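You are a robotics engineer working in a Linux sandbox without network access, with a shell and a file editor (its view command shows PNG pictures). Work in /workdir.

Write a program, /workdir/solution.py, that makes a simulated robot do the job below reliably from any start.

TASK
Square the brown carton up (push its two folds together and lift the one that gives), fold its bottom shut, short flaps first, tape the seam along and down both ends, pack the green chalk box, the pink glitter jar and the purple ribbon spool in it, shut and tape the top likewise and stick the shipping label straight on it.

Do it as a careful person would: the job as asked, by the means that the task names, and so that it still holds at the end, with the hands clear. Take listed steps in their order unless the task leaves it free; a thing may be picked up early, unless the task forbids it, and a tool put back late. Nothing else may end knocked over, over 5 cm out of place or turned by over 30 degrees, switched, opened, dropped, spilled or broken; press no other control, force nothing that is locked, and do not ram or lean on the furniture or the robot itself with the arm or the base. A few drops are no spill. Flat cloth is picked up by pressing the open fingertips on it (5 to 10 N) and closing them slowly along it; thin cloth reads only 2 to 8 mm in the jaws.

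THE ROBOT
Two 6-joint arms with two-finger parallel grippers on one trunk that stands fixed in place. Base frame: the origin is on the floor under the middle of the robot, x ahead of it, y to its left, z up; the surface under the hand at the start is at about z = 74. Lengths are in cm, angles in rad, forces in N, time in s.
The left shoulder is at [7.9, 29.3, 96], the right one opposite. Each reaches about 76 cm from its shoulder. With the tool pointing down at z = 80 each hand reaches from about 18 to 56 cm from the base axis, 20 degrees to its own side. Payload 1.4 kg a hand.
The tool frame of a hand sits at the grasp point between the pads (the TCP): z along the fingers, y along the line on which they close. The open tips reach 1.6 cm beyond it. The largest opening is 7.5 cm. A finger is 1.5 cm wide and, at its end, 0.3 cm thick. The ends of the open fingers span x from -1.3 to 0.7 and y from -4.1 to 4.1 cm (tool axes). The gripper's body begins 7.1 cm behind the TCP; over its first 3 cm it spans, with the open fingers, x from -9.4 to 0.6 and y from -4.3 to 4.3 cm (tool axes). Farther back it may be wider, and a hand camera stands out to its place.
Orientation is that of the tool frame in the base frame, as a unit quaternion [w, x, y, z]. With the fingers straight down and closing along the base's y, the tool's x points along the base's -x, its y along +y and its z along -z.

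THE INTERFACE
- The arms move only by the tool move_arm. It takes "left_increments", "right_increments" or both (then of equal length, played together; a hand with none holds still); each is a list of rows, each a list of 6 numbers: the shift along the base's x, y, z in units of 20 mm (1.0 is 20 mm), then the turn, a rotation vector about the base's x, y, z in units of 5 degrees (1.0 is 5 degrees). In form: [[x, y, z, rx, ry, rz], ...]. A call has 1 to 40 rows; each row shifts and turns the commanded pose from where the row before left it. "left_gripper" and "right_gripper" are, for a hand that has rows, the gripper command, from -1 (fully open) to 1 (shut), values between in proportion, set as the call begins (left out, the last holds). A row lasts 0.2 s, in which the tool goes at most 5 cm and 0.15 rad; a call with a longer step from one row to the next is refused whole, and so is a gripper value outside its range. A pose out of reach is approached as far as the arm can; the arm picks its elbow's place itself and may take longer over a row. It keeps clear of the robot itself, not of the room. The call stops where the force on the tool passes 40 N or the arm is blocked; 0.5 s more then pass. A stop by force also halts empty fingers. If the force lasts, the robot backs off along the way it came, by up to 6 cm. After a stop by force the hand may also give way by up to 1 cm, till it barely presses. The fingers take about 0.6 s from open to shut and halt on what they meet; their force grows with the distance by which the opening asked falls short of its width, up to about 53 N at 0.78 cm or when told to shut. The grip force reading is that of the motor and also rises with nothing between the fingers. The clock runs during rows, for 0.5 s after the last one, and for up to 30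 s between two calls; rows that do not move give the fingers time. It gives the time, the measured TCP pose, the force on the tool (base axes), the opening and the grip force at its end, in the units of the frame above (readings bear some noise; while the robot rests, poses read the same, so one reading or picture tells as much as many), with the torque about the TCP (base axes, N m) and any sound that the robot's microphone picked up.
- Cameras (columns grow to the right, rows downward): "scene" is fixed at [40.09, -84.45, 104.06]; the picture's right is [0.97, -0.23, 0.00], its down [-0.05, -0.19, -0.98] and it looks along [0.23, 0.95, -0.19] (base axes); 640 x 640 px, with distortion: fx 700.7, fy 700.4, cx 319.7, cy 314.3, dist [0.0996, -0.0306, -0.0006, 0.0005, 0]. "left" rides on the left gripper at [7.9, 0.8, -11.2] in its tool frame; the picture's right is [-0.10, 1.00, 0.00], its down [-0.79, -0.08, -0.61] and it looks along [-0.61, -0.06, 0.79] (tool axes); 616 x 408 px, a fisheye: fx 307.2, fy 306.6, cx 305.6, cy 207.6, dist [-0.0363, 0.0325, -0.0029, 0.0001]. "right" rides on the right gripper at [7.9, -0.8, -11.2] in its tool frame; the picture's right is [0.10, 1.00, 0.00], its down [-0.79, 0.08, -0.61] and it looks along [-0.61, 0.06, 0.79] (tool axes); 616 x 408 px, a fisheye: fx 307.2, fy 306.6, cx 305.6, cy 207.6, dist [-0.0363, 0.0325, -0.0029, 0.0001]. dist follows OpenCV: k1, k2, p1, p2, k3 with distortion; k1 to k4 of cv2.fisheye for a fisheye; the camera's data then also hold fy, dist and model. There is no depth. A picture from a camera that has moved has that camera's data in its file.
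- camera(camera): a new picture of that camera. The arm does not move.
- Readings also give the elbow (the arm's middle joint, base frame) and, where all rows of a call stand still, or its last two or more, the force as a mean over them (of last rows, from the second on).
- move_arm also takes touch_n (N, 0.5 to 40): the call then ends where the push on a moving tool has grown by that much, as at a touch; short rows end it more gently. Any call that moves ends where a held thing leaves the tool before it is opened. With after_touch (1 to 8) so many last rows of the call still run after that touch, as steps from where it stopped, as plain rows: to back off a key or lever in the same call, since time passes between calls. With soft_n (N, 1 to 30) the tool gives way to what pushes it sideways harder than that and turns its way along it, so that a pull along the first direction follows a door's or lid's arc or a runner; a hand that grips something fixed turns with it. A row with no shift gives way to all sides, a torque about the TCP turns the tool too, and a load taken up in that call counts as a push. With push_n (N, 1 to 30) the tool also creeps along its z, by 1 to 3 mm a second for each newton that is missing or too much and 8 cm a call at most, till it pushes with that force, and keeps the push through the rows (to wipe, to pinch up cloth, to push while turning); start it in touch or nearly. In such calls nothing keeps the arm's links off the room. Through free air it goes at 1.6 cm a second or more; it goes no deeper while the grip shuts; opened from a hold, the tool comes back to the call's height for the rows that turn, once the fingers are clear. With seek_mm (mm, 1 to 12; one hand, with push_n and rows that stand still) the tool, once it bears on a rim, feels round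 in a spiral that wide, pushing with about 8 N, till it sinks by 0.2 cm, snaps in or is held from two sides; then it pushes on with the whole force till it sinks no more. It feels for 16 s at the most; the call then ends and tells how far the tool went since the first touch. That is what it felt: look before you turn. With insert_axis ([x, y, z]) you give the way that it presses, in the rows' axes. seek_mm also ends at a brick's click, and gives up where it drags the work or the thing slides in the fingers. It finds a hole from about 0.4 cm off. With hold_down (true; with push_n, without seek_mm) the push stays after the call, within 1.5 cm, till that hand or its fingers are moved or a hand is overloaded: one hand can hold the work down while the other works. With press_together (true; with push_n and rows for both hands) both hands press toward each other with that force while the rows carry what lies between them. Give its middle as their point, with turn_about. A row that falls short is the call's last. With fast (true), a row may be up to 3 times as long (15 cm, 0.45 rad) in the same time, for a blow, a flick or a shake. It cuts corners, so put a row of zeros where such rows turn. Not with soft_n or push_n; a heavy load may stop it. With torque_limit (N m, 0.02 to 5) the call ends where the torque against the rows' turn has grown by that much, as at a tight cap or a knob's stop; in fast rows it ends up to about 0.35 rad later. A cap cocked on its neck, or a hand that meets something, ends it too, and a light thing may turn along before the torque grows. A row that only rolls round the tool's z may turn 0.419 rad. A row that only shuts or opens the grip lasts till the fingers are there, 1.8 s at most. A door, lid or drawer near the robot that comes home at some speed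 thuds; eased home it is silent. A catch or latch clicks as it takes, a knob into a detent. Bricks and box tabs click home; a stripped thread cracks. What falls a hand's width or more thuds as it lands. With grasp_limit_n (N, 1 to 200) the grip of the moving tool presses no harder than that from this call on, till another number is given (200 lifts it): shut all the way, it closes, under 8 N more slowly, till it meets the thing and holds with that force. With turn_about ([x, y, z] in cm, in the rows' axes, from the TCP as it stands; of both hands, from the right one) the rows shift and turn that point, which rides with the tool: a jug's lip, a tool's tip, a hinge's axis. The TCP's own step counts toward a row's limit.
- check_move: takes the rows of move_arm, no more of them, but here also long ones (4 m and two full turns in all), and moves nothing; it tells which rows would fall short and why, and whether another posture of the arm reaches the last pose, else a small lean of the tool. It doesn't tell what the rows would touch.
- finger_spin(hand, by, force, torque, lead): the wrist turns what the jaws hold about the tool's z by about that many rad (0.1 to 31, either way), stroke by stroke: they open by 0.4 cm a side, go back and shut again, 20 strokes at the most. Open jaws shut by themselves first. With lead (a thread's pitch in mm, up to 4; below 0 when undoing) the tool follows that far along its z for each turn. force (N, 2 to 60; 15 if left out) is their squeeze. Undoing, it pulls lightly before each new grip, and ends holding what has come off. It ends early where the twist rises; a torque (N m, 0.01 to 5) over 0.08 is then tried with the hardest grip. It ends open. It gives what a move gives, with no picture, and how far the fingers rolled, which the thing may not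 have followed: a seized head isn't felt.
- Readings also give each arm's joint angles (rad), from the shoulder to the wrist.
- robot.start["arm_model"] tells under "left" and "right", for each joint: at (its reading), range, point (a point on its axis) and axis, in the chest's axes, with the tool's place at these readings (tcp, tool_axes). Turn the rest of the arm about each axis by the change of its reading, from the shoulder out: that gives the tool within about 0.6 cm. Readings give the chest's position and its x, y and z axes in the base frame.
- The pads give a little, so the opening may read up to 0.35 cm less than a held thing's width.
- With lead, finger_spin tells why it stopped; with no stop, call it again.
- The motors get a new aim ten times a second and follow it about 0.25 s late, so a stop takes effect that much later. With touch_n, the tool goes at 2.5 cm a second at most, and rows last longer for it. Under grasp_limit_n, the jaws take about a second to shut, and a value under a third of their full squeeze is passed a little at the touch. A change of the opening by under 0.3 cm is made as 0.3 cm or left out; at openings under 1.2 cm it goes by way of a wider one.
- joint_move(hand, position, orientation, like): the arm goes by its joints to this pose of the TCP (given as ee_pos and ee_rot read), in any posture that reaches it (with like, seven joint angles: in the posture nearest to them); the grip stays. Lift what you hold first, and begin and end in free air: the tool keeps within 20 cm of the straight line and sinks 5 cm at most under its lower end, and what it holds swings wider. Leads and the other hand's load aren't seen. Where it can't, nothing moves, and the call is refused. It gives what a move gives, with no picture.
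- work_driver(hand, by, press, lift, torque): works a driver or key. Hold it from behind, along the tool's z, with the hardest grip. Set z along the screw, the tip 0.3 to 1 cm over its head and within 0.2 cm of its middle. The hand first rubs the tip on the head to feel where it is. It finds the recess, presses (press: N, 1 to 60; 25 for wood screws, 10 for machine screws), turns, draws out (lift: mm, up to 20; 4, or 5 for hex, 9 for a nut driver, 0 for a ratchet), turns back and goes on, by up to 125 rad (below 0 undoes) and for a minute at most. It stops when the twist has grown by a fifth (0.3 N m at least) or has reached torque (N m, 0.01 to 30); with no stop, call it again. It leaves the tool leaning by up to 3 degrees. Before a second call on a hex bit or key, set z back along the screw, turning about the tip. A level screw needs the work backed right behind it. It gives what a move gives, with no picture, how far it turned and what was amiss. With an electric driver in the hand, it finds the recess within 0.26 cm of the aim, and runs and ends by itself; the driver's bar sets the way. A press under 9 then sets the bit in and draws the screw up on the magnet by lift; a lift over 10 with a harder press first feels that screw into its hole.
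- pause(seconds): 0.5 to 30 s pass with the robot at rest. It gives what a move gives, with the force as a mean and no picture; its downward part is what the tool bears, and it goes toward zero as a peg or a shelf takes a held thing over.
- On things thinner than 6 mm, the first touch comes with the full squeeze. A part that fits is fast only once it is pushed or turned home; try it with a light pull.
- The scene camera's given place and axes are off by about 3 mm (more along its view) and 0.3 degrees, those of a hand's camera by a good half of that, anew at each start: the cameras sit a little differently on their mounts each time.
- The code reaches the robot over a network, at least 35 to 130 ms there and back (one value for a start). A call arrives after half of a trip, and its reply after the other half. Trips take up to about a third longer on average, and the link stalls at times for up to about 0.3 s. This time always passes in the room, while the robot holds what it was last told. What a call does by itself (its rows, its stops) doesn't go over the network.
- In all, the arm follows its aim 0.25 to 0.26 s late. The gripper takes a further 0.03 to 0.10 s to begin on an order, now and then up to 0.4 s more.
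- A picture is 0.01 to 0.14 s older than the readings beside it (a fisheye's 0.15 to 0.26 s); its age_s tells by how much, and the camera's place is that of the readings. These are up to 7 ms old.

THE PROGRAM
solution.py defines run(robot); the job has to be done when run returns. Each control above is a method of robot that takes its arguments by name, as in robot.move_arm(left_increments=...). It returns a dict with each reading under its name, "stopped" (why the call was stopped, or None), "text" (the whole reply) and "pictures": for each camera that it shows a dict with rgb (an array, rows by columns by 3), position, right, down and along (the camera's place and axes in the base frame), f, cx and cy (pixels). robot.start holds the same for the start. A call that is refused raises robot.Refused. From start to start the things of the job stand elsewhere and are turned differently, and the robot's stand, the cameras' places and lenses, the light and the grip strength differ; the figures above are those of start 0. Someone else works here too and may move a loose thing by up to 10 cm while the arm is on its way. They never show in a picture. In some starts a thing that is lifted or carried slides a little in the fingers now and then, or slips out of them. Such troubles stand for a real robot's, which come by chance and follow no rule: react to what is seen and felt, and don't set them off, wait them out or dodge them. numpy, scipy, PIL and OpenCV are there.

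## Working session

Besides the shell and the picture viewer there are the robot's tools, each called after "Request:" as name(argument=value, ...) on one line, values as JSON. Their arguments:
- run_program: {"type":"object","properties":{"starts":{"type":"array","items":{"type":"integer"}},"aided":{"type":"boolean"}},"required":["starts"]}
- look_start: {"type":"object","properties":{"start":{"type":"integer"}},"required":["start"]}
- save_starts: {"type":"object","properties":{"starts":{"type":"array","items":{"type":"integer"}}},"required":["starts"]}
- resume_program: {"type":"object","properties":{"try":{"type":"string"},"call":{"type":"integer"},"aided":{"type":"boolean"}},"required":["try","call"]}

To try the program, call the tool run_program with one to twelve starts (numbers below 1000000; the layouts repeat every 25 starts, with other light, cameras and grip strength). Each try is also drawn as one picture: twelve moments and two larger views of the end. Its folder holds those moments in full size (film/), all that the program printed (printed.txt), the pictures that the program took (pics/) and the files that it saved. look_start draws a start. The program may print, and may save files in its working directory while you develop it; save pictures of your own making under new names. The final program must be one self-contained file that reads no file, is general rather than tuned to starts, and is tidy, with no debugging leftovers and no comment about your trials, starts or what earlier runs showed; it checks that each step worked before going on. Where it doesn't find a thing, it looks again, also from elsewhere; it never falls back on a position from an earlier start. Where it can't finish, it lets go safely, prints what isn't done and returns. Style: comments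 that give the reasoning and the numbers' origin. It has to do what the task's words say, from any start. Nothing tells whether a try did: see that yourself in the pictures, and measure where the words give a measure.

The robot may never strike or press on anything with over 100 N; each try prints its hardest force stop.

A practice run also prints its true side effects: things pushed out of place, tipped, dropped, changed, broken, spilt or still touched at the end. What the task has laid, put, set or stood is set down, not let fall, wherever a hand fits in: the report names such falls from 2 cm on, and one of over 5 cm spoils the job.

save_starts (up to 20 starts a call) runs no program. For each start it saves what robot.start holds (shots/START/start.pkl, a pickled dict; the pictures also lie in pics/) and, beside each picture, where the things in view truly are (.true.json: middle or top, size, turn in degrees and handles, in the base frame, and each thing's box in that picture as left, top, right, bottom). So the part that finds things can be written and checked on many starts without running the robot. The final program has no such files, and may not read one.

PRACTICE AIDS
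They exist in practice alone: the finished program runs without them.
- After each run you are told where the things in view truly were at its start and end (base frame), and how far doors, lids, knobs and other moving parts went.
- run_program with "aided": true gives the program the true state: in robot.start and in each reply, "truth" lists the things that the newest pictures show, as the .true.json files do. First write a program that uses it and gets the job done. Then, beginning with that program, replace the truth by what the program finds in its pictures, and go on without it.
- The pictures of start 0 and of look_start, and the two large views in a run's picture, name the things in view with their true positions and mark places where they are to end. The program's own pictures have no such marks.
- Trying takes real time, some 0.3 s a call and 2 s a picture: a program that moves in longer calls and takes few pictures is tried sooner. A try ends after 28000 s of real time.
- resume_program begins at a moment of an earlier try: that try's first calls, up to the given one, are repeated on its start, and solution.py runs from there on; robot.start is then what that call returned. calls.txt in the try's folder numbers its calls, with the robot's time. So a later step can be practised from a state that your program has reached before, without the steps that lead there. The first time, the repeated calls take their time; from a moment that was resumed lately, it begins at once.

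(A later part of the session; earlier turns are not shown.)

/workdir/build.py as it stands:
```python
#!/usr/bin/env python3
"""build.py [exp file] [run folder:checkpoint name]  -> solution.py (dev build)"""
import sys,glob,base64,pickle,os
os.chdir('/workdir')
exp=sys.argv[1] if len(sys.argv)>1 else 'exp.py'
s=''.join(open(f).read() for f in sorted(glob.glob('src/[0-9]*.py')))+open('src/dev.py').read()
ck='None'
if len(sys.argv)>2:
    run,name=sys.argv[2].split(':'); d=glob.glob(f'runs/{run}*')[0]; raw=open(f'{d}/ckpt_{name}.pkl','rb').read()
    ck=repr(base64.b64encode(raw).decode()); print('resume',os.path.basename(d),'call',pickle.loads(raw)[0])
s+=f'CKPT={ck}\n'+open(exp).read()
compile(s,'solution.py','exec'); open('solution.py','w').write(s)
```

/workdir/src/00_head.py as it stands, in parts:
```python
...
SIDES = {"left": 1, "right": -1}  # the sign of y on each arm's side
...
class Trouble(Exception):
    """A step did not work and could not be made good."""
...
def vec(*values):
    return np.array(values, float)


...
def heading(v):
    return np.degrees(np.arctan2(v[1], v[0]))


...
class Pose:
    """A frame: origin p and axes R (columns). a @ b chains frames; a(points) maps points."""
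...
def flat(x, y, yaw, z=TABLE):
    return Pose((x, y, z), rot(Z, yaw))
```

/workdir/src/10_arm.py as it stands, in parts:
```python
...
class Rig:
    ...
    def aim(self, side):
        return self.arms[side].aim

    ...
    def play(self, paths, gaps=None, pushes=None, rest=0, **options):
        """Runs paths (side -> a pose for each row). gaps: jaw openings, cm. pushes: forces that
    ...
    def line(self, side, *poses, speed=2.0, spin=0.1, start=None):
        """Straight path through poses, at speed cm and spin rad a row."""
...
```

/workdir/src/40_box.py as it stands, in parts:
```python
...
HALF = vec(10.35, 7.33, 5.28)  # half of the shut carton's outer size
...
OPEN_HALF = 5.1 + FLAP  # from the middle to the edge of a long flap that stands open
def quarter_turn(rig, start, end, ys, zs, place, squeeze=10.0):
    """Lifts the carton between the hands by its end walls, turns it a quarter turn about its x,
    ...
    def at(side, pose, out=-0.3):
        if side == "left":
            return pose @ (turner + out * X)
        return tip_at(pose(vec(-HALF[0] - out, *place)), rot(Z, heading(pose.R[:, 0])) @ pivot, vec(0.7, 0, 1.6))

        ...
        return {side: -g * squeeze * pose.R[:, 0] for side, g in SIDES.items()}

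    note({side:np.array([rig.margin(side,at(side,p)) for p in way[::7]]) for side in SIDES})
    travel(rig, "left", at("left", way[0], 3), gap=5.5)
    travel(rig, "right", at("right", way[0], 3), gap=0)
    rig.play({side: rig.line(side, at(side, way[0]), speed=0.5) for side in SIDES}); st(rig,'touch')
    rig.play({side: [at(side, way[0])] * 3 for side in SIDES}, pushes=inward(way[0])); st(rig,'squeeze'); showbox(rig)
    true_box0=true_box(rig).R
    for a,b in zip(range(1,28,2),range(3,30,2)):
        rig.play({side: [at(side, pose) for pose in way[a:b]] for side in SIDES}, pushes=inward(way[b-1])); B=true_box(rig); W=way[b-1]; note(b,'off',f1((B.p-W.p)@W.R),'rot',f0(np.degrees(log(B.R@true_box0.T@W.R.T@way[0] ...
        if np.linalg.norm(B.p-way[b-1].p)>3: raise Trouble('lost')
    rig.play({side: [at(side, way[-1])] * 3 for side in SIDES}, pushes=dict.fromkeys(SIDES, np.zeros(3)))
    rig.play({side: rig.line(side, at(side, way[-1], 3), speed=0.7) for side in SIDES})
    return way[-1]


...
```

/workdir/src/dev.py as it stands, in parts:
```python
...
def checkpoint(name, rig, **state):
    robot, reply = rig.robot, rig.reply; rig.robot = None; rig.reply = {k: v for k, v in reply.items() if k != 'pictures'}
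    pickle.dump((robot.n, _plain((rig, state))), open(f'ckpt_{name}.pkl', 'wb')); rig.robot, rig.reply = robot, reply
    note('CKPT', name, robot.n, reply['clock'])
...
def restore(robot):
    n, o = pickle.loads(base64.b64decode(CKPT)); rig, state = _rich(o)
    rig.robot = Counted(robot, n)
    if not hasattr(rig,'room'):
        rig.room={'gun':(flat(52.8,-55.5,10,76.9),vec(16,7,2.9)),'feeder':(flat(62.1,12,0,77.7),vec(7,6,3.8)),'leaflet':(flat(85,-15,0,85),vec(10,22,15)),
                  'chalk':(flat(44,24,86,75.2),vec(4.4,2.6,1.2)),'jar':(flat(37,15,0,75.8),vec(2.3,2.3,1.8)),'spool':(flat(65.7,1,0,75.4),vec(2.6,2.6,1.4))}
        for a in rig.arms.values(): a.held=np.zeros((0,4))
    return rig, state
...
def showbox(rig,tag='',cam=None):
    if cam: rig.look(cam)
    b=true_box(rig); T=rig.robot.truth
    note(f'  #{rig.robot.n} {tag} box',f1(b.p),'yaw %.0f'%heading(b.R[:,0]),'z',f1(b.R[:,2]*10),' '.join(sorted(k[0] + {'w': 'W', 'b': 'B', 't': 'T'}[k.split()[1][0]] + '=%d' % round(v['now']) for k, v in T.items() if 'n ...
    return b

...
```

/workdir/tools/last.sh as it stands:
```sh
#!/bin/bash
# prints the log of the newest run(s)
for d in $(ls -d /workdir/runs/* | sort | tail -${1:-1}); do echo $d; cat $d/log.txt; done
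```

```bash
cd /workdir && tools/last.sh | sed "s/np.float64//g; s/ [a-z][BTW]=[-0-9]*//g; s/'//g" | cut -c1-230 | tail -n +6
```

```text
#187 squeeze l tip 40.8 -5.1 84.2 lag -0.3 0.3 -0.7 (0 0 0) F (-9 9 -2) g 5.54
#187 squeeze r tip 56.8 -20.5 85.1 lag 0.1 -0.5 -0.3 (0 0 0) F (4 -6 0) g 0.0
  #187  box 48.4 -12.5 86.4 yaw 141 z 0.2 -0.2 -10.0
3 off 0.7 -0.2 -0.2 rot (0 0 0) [(0.6 -0.0 -1.2, (6 2 -4)), (-0.1 0.2 -0.8, (-11 -1 -2))] tips [10.1 -1.8 3.4, 9.9 2.0 -1.0] -10.8 -0.8 1.3
5 off 0.6 -0.2 0.0 rot (2 1 0) [(0.5 -0.0 -0.9, (6 2 -2)), (-0.1 0.0 -0.2, (-14 -2 -1))] tips [10.1 -1.7 3.4, 9.9 2.1 -1.0] -10.7 -0.7 1.0
7 off 0.2 -0.8 -2.8 rot (7 6 1) [(0.2 0.3 -0.1, (8 1 -4)), (-0.4 -0.0 -0.2, (-9 -1 -2))] tips [10.2 -2.2 -0.6, 9.9 2.3 -4.3] -10.6 -1.1 -2.2
9 off 0.1 -1.4 -3.4 rot (14 11 -1) [(0.1 0.3 0.1, (9 1 -2)), (-0.5 -0.1 -0.2, (-16 -4 0))] tips [10.2 -2.4 -1.8, 10.0 2.6 -4.8] -10.6 -1.2 -3.0
TROUBLE lost
```

```bash
cd /workdir && python3 - <<'EOF'
s=open('/workdir/src/40_box.py').read()
s=s.replace("zip(range(1,28,2),range(3,30,2))","zip(range(1,28,4),range(5,30,4))").replace("raise Trouble('lost')","break").replace("rig.play({side: [at(side, way[-1])] * 3","rig.play({side: [rig.aim(side)] * 3").replace("rig.line(side, at(side, way[-1], 3), speed=0.7)","rig.line(side, rig.aim(side) + 3 * SIDES[side] * end.R[:, 0], speed=0.7)")
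open('/workdir/src/40_box.py','w').write(s)
EOF
cat > exp.py <<'EOF'
def experiment(robot):
    rig,S=restore(robot); W=flat(48,-14,132)
    for k in range(5):
        b=showbox(rig,'','scene'); A=flat(*b.p[:2],heading(b.R[:,0]),b.p[2])
        if b.R[2,2]<-0.9:
            rig.room['carton']=(A+-3.4*Z,vec(HALF[0],HALF[1],8.7))
            quarter_turn(rig,A,W@Pose((0,-2,0)),(-HALF[1],HALF[1]),(-OPEN_HALF,HALF[2]),(0,-0.5))
        elif b.R[2,2]<0.9:
            rig.room['carton']=(A@Pose((0,3.4,0)),vec(HALF[0],8.7,HALF[1]))
            checkpoint('lying',rig,**S)
            quarter_turn(rig,A,W,(-HALF[2],OPEN_HALF),(-HALF[1],HALF[1]),(1.5,0))
        else: break
    checkpoint('upright',rig,**S)
EOF
./build.py exp.py 046:taped
```

```text
resume 046_start8 call 182
```

Request:
resume_program(try="046_start8", call=182, aided=true)

```text
start 8: the program ran to its end; ended at 426 s after 45 calls; force stops 0; side effects: none; picture: runs/051_start8/film.png
truly, at the start (base frame, cm): brown carton middle [47.0, -15.0, 74.2], turned -90.0 degrees; green chalk box middle [43.2, 24.5, 75.2], turned 86.0 degrees; brown carton inside top [42.5, -15.0, 81.3], turned -90.0 degrees; pink glitter jar middle [36.2, 15.4, 75.8], turned -156.0 degrees; purple ribbon spool middle [64.9, 1.5, 75.4], turned -24.0 degrees; shipping label middle [58.8, 12.5, 81.5], turned -90.0 degrees; brown carton left bottom flap middle [38.8, -12.0, 74.8], turned to 0.0 degrees (shut 90.0, open 0.0); brown carton front bottom flap middle [38.4, -15.0, 74.2], turned to 0.0 degrees (shut 90.0, open 0.0); brown carton left wall middle [47.0, -12.0, 74.8], turned to 2.0 degrees (shut 90.0, open 0.0); brown carton back bottom flap middle [38.4, -29.0, 75.1], turned to 0.0 degrees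 (shut 90.0, open 0.0); brown carton back wall middle [47.0, -29.0, 75.1], turned to 178.0 degrees (shut 90.0, open 0.0); brown carton left top flap middle [55.2, -12.0, 74.8], turned to 0.0 degrees (shut 90.0, open 0.0); label feeder middle [62.1, 12.5, 77.7], turned -90.0 degrees; brown carton front top flap middle [55.6, -15.0, 74.2], turned to 0.0 degrees (shut 90.0, open 0.0); brown carton back top flap middle [55.6, -29.0, 75.1], turned to 0.0 degrees (shut 90.0, open 0.0)
truly, at the end (base frame, cm): brown carton middle [43.6, -18.4, 86.1], turned -33.0 degrees; green chalk box middle [43.2, 24.5, 75.2], turned 86.0 degrees; brown carton inside top [47.6, -12.4, 90.6], turned -33.0 degrees; pink glitter jar middle [36.2, 15.4, 75.8], turned -156.0 degrees; purple ribbon spool middle [64.9, 1.5, 75.4], turned -24.0 degrees; shipping label middle [58.8, 12.5, 81.5], turned -90.0 degrees; brown carton left wall middle [39.4, -6.9, 86.1], turned to 87.3 degrees (shut 90.0, open 0.0); brown carton right wall middle [56.3, -18.2, 86.1], turned to 87.3 degrees (shut 90.0, open 0.0); brown carton right bottom flap middle [53.4, -16.1, 90.8], turned to 89.9 degrees (shut 90.0, open 0.0); brown carton left bottom flap middle [42.2, -9.1, 90.8], turned to 89.9 degrees (shut 90.0, open 0.0); brown carton left top flap middle [39.7, -7.2, 77.9], turned to 6.2 degrees (shut 90.0, open 0.0); brown carton front bottom flap middle [45.6, -15.4, 91.2], turned to 90.2 degrees (shut 90.0, open 0.0); brown carton right top flap middle [56.3, -18.2, 77.9], turned to -0.0 degrees (shut 90.0, open 0.0); brown carton back bottom flap middle [50.1, -9.7, 91.2], turned to 90.1 degrees (shut 90.0, open 0.0); brown carton back wall middle [52.1, -6.8, 86.1], turned to 92.7 degrees (shut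 90.0, open 0.0); brown carton back top flap middle [52.0, -6.8, 77.5], turned to 1.3 degrees (shut 90.0, open 0.0)
truly, parts that move: brown carton left bottom flap turns from 90 (shut) to 0 (open) degrees: 0 at the start, 0 to 90 on the way, 89.9 at the end; brown carton front bottom flap turns from 90 (shut) to 0 (open) degrees: 0 at the start, 0 to 90.3 on the way, 90.2 at the end; brown carton left wall turns from 90 (shut) to 0 (open) degrees: 2 at the start, 2 to 87.3 on the way, 87.3 at the end; brown carton back bottom flap turns from 90 (shut) to 0 (open) degrees: 0 at the start, 0 to 90.3 on the way, 90.1 at the end; brown carton back wall turns from 90 (shut) to 0 (open) degrees: 178 at the start, 92.7 to 178 on the way, 92.7 at the end; brown carton left top flap turns from 90 (shut) to 0 (open) degrees: 0 at the start, 0 to 6.2 on the way, 6.2 at the end; brown carton front top flap turns from 90 (shut) to 0 (open) degrees: 0 at the start, 0 to 1.3 on the way, 1.2 at the end; brown carton back top flap turns from 90 (shut) to 0 (open) degrees: 0 at the start, 0 to 1.6 on the way, 1.3 at the end
```

```bash
cd /workdir && tools/last.sh | sed "s/np.float64//g; s/ [a-z][BTW]=[-0-9]*//g; s/'//g" | cut -c1-230 | grep -v 'touch\|squeeze\|array'
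```

```text
/workdir/runs/051_start8
  #183  box 48.5 -13.0 86.1 yaw 139 z 0.0 -0.0 -10.0
  #187  box 48.3 -12.5 86.4 yaw 141 z 0.2 -0.1 -10.0
5 off 0.4 -0.2 0.1 rot (2 1 1) [(0.4 0.1 -0.8, (5 2 -5)), (-0.3 -0.1 -0.2, (-12 -1 -2))] tips [10.1 -1.7 3.4, 9.9 2.1 -1.0] -10.7 -0.7 1.1
9 off 0.1 -0.7 -3.6 rot (14 11 -1) [(0.1 0.3 0.0, (5 3 -3)), (-0.5 -0.1 -0.2, (-15 -3 -1))] tips [10.2 -1.7 -1.7, 10.0 3.2 -4.7] -10.6 -0.4 -3.0
  #192  box 48.4 -13.1 86.1 yaw 141 z -0.0 -0.0 -10.0
  #196  box 48.2 -12.7 86.4 yaw 143 z 0.2 -0.1 -10.0
5 off 0.5 -0.0 -0.1 rot (2 0 0) [(0.5 0.0 -0.9, (7 0 -3)), (-0.1 0.0 -0.3, (-16 -5 -1))] tips [10.2 -1.6 3.3, 10.0 2.3 -1.0] -10.6 -0.5 0.9
9 off 0.1 -0.7 -3.6 rot (14 10 -1) [(0.2 0.3 -0.0, (11 1 -1)), (-0.5 0.1 -0.5, (-17 -4 0))] tips [10.2 -1.7 -1.7, 10.0 3.3 -4.6] -10.7 -0.6 -2.7
  #201  box 48.2 -13.2 86.1 yaw 142 z -0.0 -0.0 -10.0
  #205  box 48.0 -12.8 86.4 yaw 144 z 0.2 -0.2 -10.0
5 off 0.6 -0.2 -0.1 rot (2 1 0) [(0.6 -0.1 -1.0, (6 2 -4)), (-0.0 0.2 -0.4, (-13 -2 -1))] tips [10.2 -1.7 3.3, 10.0 2.1 -1.1] -10.6 -0.6 1.1
9 off 0.1 -1.0 -3.5 rot (14 10 0) [(0.1 0.2 -0.1, (7 1 -2)), (-0.5 0.1 -0.5, (-16 -3 0))] tips [10.2 -2.0 -1.6, 10.0 3.0 -4.5] -10.7 -0.8 -2.7
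  #210  box 48.4 -13.1 86.1 yaw 144 z -0.0 -0.0 -10.0
  #214  box 48.2 -12.7 86.7 yaw 145 z 0.2 -0.3 -10.0
5 off 0.5 -0.3 -0.1 rot (3 0 0) [(0.5 -0.0 -0.9, (5 1 -6)), (-0.1 0.1 -0.4, (-15 -3 -1))] tips [10.1 -1.8 3.3, 9.9 2.0 -1.1] -10.7 -0.7 1.1
9 off 0.1 -1.0 -3.5 rot (14 10 0) [(0.1 0.2 0.2, (6 2 -2)), (-0.6 -0.1 -0.5, (-14 -2 0))] tips [10.2 -2.0 -1.9, 10.0 3.0 -4.8] -10.6 -0.8 -2.7
  #219  box 48.5 -13.0 86.1 yaw 145 z -0.0 -0.0 -10.0
  #223  box 48.2 -12.4 86.5 yaw 146 z 0.2 -0.2 -10.0
5 off 0.5 -0.4 -0.1 rot (3 1 1) [(0.5 -0.1 -0.9, (7 2 -4)), (-0.2 0.1 -0.6, (-12 -2 -1))] tips [10.1 -1.8 3.3, 9.9 2.0 -1.1] -10.7 -0.9 1.2
9 off 0.0 -0.9 -3.5 rot (14 10 0) [(0.0 0.3 0.2, (6 3 -2)), (-0.7 -0.0 -0.4, (-19 -5 -1))] tips [10.2 -1.9 -1.9, 9.9 3.1 -4.8] -10.7 -0.8 -2.7
  !! margin 226 right 0.0 [-0.13  1.29  0.31  1.4   0.74  0.43]
CKPT upright 227 426.4
```

```bash
cd /workdir; ls runs | tail -8; wc -l src/*.py
```

```text
044_start8
045_start8
046_start8
047_start8
048_start8
049_start8
050_start8
051_start8
  106 src/00_head.py
  261 src/10_arm.py
  107 src/15_room.py
   86 src/20_view.py
  126 src/30_calib.py
   91 src/40_box.py
   88 src/50_flaps.py
  101 src/60_tape.py
  105 src/dev.py
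 1071 total
```

```bash
cd /workdir; cat src/00_head.py src/10_arm.py
```

```text
"""Square, tape, pack, seal and label a shipping carton with two soft arms."""
import cv2
import numpy as np
from scipy.ndimage import gaussian_filter, map_coordinates
from scipy.optimize import least_squares
from scipy.spatial.distance import cdist
from scipy.spatial.transform import Rotation

TABLE = 74.0  # height of the work top, cm
SIDES = {"left": 1, "right": -1}  # the sign of y on each arm's side
OTHER = {"left": "right", "right": "left"}


class Trouble(Exception):
    """A step did not work and could not be made good."""


# ---------------------------------------------------------------- geometry

def vec(*values):
    return np.array(values, float)


X, Y, Z = np.eye(3)
DOWN = np.diag([-1.0, 1.0, -1.0])  # fingers down, closing along the base's y


def unit(v):
    v = np.asarray(v, float)
    return v / np.linalg.norm(v)


def exp(v):
    """Rotation matrix of a rotation vector (rad)."""
    return cv2.Rodrigues(np.asarray(v, float).copy())[0]


def log(R):
    return Rotation.from_matrix(R).as_rotvec()


def rot(axis, degrees):
    return exp(unit(axis) * np.radians(degrees))


def sind(degrees):
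    return np.sin(np.radians(degrees))


def cosd(degrees):
    return np.cos(np.radians(degrees))


def heading(v):
    return np.degrees(np.arctan2(v[1], v[0]))


def wrap(degrees, period=360.0):
    return (degrees + period / 2) % period - period / 2


def axes(z, x=None, y=None):
    """Tool orientation with the fingers along z, and x (or y) as near as can be to the one given."""
    z = unit(z)
    if x is not None:
        x = unit(x - z * (x @ z))
        return np.column_stack([x, np.cross(z, x), z])
    y = unit(y - z * (y @ z))
    return np.column_stack([np.cross(y, z), y, z])


class Pose:
    """A frame: origin p and axes R (columns). a @ b chains frames; a(points) maps points."""

    def __init__(self, p=(0, 0, 0), R=np.eye(3)):
        self.p, self.R = np.array(p, float), np.array(R, float)

    def __matmul__(self, other):
        return Pose(self(other.p), self.R @ other.R)

    def __call__(self, points):
        return np.asarray(points, float) @ self.R.T + self.p

    def __add__(self, shift):
        return Pose(self.p + shift, self.R)

    def inv(self):
        return Pose(-self.R.T @ self.p, self.R.T)

    def turned(self, R, about):
        return Pose(about + R @ (self.p - about), R @ self.R)

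    def toward(self, other, t):
        return Pose(self.p + t * (other.p - self.p), exp(t * log(other.R @ self.R.T)) @ self.R)


TIP = vec(-0.1, 0, 1.6)  # middle of the shut fingertips in the tool frame


def tip_at(point, R, tip=TIP):
    """The tool pose that has its fingertips (or another point of it) at point."""
    return Pose(point - R @ tip, R)


def flat(x, y, yaw, z=TABLE):
    return Pose((x, y, z), rot(Z, yaw))


# ---------------------------------------------------------------- the arms
# Link lengths and joint ranges are those of robot.start["arm_model"], reduced to
# the six joints that move: turret, shoulder, elbow, wrist pitch, wrist swing, roll.

UPPER, FORE, FORE_BEND = 26.4, np.hypot(24.5, 6.0), np.arctan2(6.0, 24.5)
WRIST, HAND, HAND_SIDE = 7.4, 16.63, 4.4
LOW = vec(-2.583, -1.536, 0.035, -1.536, 0.035, -2.059)
HIGH = vec(3.019, 2.059, 3.054, 1.536, 3.107, 2.059)
AHEAD = np.array([[0, 0, 1.0], [0, 1, 0], [-1, 0, 0]])  # the tool with a straight wrist
# The servos act as springs (N m/rad: force reading against lag) with dry friction
# (N m: lag at rest times stiffness). Both are fed forward.
STIFFNESS = vec(80, 80, 80, 10, 10, 10)
FRICTION = vec(0.33, 1.05, 0.8, 0.105, 0.095, 0.07)
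# Beyond the encoders the links bend (rad per N m) and have a little play (rad).
BENDING = np.radians([0.1, 0.11, 0.06, 0.45, 0.45, 0.45])
PLAY = np.radians([0.16, 0.04, 0.04, 0.03, 0.07, 0.0])
CAMERA = vec(7.9, 0, -11.2)  # about where a hand's camera sits in the tool frame


def inverse(side, pose):
    """Joint angles for a tool pose, and how far (rad) they are from any limit (< 0: no reach)."""
    g, R = SIDES[side], pose.R
    w = pose.p - HAND * R[:, 2] - HAND_SIDE * R[:, 0] - (6, 30 * g, 96)
    turret = np.arctan2(w[1], w[0])
    c, s = np.cos(turret), np.sin(turret)
    M = np.array([[c, s, 0], [-s, c, 0], [0, 0, 1]]) @ R @ AHEAD.T
    swing, roll = np.arcsin(np.clip(M[1, 0], -1, 1)), np.arctan2(-M[1, 2], M[1, 1])
    pitch = (np.arctan2(-M[2, 0], M[0, 0]) + np.pi / 2) % (2 * np.pi) - np.pi / 2
    r, h = np.hypot(w[0], w[1]) - 2 - WRIST * np.cos(pitch), w[2] + WRIST * np.sin(pitch)
    span = np.hypot(r, h)
    bend = np.arccos(np.clip((span ** 2 - UPPER ** 2 - FORE ** 2) / (2 * UPPER * FORE), -1, 1))
    shoulder = np.arctan2(r, h) - np.arctan2(FORE * np.sin(bend), UPPER + FORE * np.cos(bend))
    elbow = bend + FORE_BEND
    q = vec(-g * turret, shoulder, elbow, pitch + np.pi / 2 - shoulder - elbow,
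            np.pi / 2 + g * swing, -g * roll)
    return q, min((q - LOW).min(), (HIGH - q).min(), (UPPER + FORE - span) / 10)


def chain(side, q):
    """The tool pose, and a point on each joint's axis and its direction."""
    g = SIDES[side]
    out, across = vec(np.cos(q[0]), -g * np.sin(q[0]), 0), vec(g * np.sin(q[0]), np.cos(q[0]), 0)
    base = vec(6, 30 * g, 96)
    shoulder = base + 2 * out
    elbow = shoulder + UPPER * (np.sin(q[1]) * out + np.cos(q[1]) * Z)
    lean = q[1] + q[2] - FORE_BEND
    wrist = elbow + FORE * (np.sin(lean) * out + np.cos(lean) * Z)
    lean = q[1] + q[2] + q[3]
    ahead = np.sin(lean) * out + np.cos(lean) * Z
    up = np.cross(ahead, across)
    hub = wrist + WRIST * ahead
    z = np.sin(q[4]) * ahead - g * np.cos(q[4]) * across
    y0 = np.cross(up, z)
    x, y = -np.cos(q[5]) * up - g * np.sin(q[5]) * y0, np.cos(q[5]) * y0 - g * np.sin(q[5]) * up
    pose = Pose(hub + HAND * z + HAND_SIDE * x, np.column_stack([x, y, z]))
    return (pose, np.array([base, shoulder, elbow, wrist, hub, hub]),
            np.array([-g * Z, across, across, across, g * up, -g * z]))


def forward(side, q):
    return chain(side, q)[0]


def torques(side, q, force, point):
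    """Joint torques (N m) of a force (N, base axes) at a point of the tool (tool frame)."""
    pose, points, directions = chain(side, q)
    return (np.cross(pose(point) - points, force) * directions).sum(1) / 100


def own_weight(side, q):
    """Joint torques of the arm's own weight; rough masses, as they only scale BENDING."""
    pose, points, directions = chain(side, q)
    places = [points[1:3].mean(0), points[2:4].mean(0), points[3:5].mean(0), points[4],
              points[4] + 7 * pose.R[:, 2]]
    total = np.zeros(6)
    for carried_by, mass, place in zip((2, 3, 4, 4, 6), (1.4, 1.0, 0.45, 0.35, 0.75), places):
        moment = (np.cross(place - points, -9.81 * mass * Z) * directions).sum(1) / 100
        total[:carried_by] += moment[:carried_by]
    return total


class Arm:
    """One arm: what it is told, where it is meant to be, and how its readings err."""

    def __init__(self, side):
        self.side = side
        self.error = np.zeros(15)  # joint zeros (rad), hand mount (cm, rad), arm's foot (cm)
        self.told = None  # the robot's commanded pose
        self.aim = None  # where the tool is truly meant to be
        self.read = None  # joint readings at the last reply
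        self.way = np.zeros(6)  # way in which each joint last went, -1 to 1
        self.trim = np.zeros(6)  # what settling has added to the joint commands
        self.weight, self.weight_at = 0.0, np.zeros(3)  # N, and its place in the tool frame
        self.held = np.zeros((0, 4))  # balls (tool frame) round what the hand carries
        self.push, self.push_at = np.zeros(3), TIP  # force that the tool is to exert

    def load(self, q, push):
        return (torques(self.side, q, -self.weight * Z, self.weight_at)
                - torques(self.side, q, push, self.push_at))

    def flex(self, q, push):
        return BENDING * (own_weight(self.side, q) + self.load(q, push)) - PLAY * self.way

    def true_pose(self, q, flex, error=None):
        e = self.error if error is None else error
        return forward(self.side, q + e[:6] + flex) @ Pose(e[6:9], exp(e[9:12])) + e[12:]

    def where(self):
        return self.true_pose(self.read, self.flex(self.read, self.push))

    def joints(self, pose, push=None):
        """The readings at which the tool is truly at pose, and their margin to the limits."""
        e = self.error
        q, margin = inverse(self.side, (pose + -e[12:]) @ Pose(e[6:9], exp(e[9:12])).inv())
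        reach = margin if q[2] < FORE_BEND + 0.6 else 1.0
        q = q - e[:6] - self.flex(q, self.push if push is None else push)
        return q, min(reach, (q - LOW).min(), (HIGH - q).min())

    def command(self, q, push):
        """Joint commands that hold the readings q against friction and load."""
        return q + self.trim + (FRICTION * self.way - self.load(q, push)) / STIFFNESS


class Rig:
    """Moves both arms in true coordinates."""

    def __init__(self, robot):
        self.robot = robot
        self.arms = {side: Arm(side) for side in SIDES}
        self.room = {}  # name -> (pose, half sizes) of the things on the table
        self.take(robot.start)
        for side, arm in self.arms.items():
            arm.told, arm.aim = self.reading(side), arm.where()

    def reading(self, side):
        w, x, y, z = self.reply[side + "_ee_rot"]
        return Pose(self.reply[side + "_ee_pos"], Rotation.from_quat([x, y, z, w]).as_matrix())

    def take(self, reply):
        self.reply = reply
        for side, arm in self.arms.items():
            arm.read = inverse(side, self.reading(side))[0]

    def where(self, side):
        return self.arms[side].where()

    def aim(self, side):
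        return self.arms[side].aim

    def gap(self, side):
        return self.reply[side + "_finger_gap"]

    def margin(self, side, pose):
        return self.arms[side].joints(pose)[1]

    def play(self, paths, gaps=None, pushes=None, rest=0, **options):
        """Runs paths (side -> a pose for each row). gaps: jaw openings, cm. pushes: forces that
        the tools are to exert by the last row. Returns None, or why the robot stopped short."""
        count = max(len(path) for path in paths.values())
        told = {}
        for side, path in paths.items():
            arm = self.arms[side]
            first, last = arm.push, np.asarray((pushes or {}).get(side, arm.push), float)
            before, told[side] = arm.joints(arm.aim)[0], []
            for k in range(count + rest):
                push = first + (last - first) * min(1, (k + 1) / count)
                q = arm.joints(path[min(k, len(path) - 1)], push)[0]
                arm.way = np.clip(arm.way + (q - before) / 0.002, -1, 1)
                before = q
                told[side].append(forward(side, np.clip(arm.command(q, push), LOW + 0.015, HIGH - 0.015)))
            arm.aim, arm.push = path[-1], last
        return self.send(told, gaps, **options)

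    def send(self, told, gaps=None, **options):
        rows = {side: [] for side in told}
        for poses in zip(*told.values()):
            steps = {}
            for side, pose in zip(told, poses):
                arm = self.arms[side]
                steps[side] = np.r_[pose.p - arm.told.p, log(pose.R @ arm.told.R.T)]
                arm.told = pose
            # A row may go 5 cm and 0.15 rad at most; longer ones are split.
            parts = max(int(max(np.linalg.norm(s[:3]) / 4.9, np.linalg.norm(s[3:]) / 0.148)) + 1
                        for s in steps.values())
            for side, step in steps.items():
                rows[side] += [(np.r_[step[:3] / 2, np.degrees(step[3:]) / 5] / parts).tolist()] * parts
        for first in range(0, len(rows[side]), 40):
            call = dict(options)
            for side in told:
                call[side + "_increments"] = rows[side][first:first + 40]
                if gaps and gaps.get(side) is not None:
                    call[side + "_gripper"] = float(np.clip(1 - 2 * gaps[side] / 7.5, -1, 1))
            self.take(self.robot.move_arm(**call))
            why = self.reply["stopped"] or " ".join(
                str(text) for name, text in self.reply.items() if "out of reach" in name)
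            if why:
                # The robot has moved its commanded pose back to the tool.
                for side in told:
                    arm = self.arms[side]
                    arm.told, arm.trim, arm.way = self.reading(side), np.zeros(6), np.zeros(6)
                    arm.aim = arm.where()
                return why
        return None

    def line(self, side, *poses, speed=2.0, spin=0.1, start=None):
        """Straight path through poses, at speed cm and spin rad a row."""
        path, a = [], start or self.aim(side)
        for b in poses:
            n = int(np.ceil(max(np.linalg.norm(b.p - a.p) / speed, np.linalg.norm(log(b.R @ a.R.T)) / spin, 1)))
            path += [a.toward(b, k / n) for k in range(1, n + 1)]
            a = b
        return path

    def swing(self, side, pose, speed=3.5, spin=0.13, start=None):
        """Path on which the joints turn evenly: it never leaves their ranges."""
        a, b = inverse(side, start or self.aim(side))[0], inverse(side, pose)[0]
        fine = [forward(side, a + (b - a) * t) for t in np.linspace(0, 1, 9)]
        n = 8 * max(max(np.linalg.norm(v.p - u.p) / speed, np.linalg.norm(log(v.R @ u.R.T)) / spin)
                    for u, v in zip(fine, fine[1:]))
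        n = max(1, int(np.ceil(n)))
        return [forward(side, a + (b - a) * k / n) for k in range(1, n)] + [pose]

    def go(self, side, *poses, speed=2.0, spin=0.1, gap=None, push=None, **options):
        return self.play({side: self.line(side, *poses, speed=speed, spin=spin)}, {side: gap},
                         None if push is None else {side: push}, **options)

    def shift(self, side, by, **options):
        return self.go(side, self.aim(side) + np.asarray(by, float), **options)

    def grip(self, side, gap, **options):
        return self.play({side: [self.aim(side)]}, {side: gap}, rest=2, **options)

    def lag(self, side, point=TIP):
        """How far a point of the tool is from where it is meant to be."""
        return self.where(side)(point) - self.aim(side)(point)

    def settle(self, *sides, within=0.12, point=TIP, tries=3):
        """In free air: trims the joint commands till the tools are where they are meant to be."""
        for _ in range(tries):
            told = {}
            for side in sides:
                if np.linalg.norm(self.lag(side, point)) > within:
                    arm = self.arms[side]
                    q = arm.joints(arm.aim)[0]
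                    miss = q - arm.read
                    way = np.where(np.abs(miss) > 0.0015, np.sign(miss), arm.way)
                    # A joint that must go on is told to go farther; one that must turn back
                    # has its friction fed the other way, and keeps half of what it overshot.
                    arm.trim += np.where(np.abs(miss) > 0.0015, np.where(way * arm.way > 0, 1.0, 0.3), 0) * miss
                    arm.way = way
                    told[side] = [forward(side, np.clip(arm.command(q, arm.push), LOW + 0.015, HIGH - 0.015))] * 2
            if not told:
                break
            self.send(told)

    def look(self, name):
        """A picture, with a hand camera's place made good by the arm's calibration."""
        picture = self.robot.camera(camera=name)["pictures"][name]
        return View(picture, self.arms.get(name), self.reading(name) if name in SIDES else None)
```

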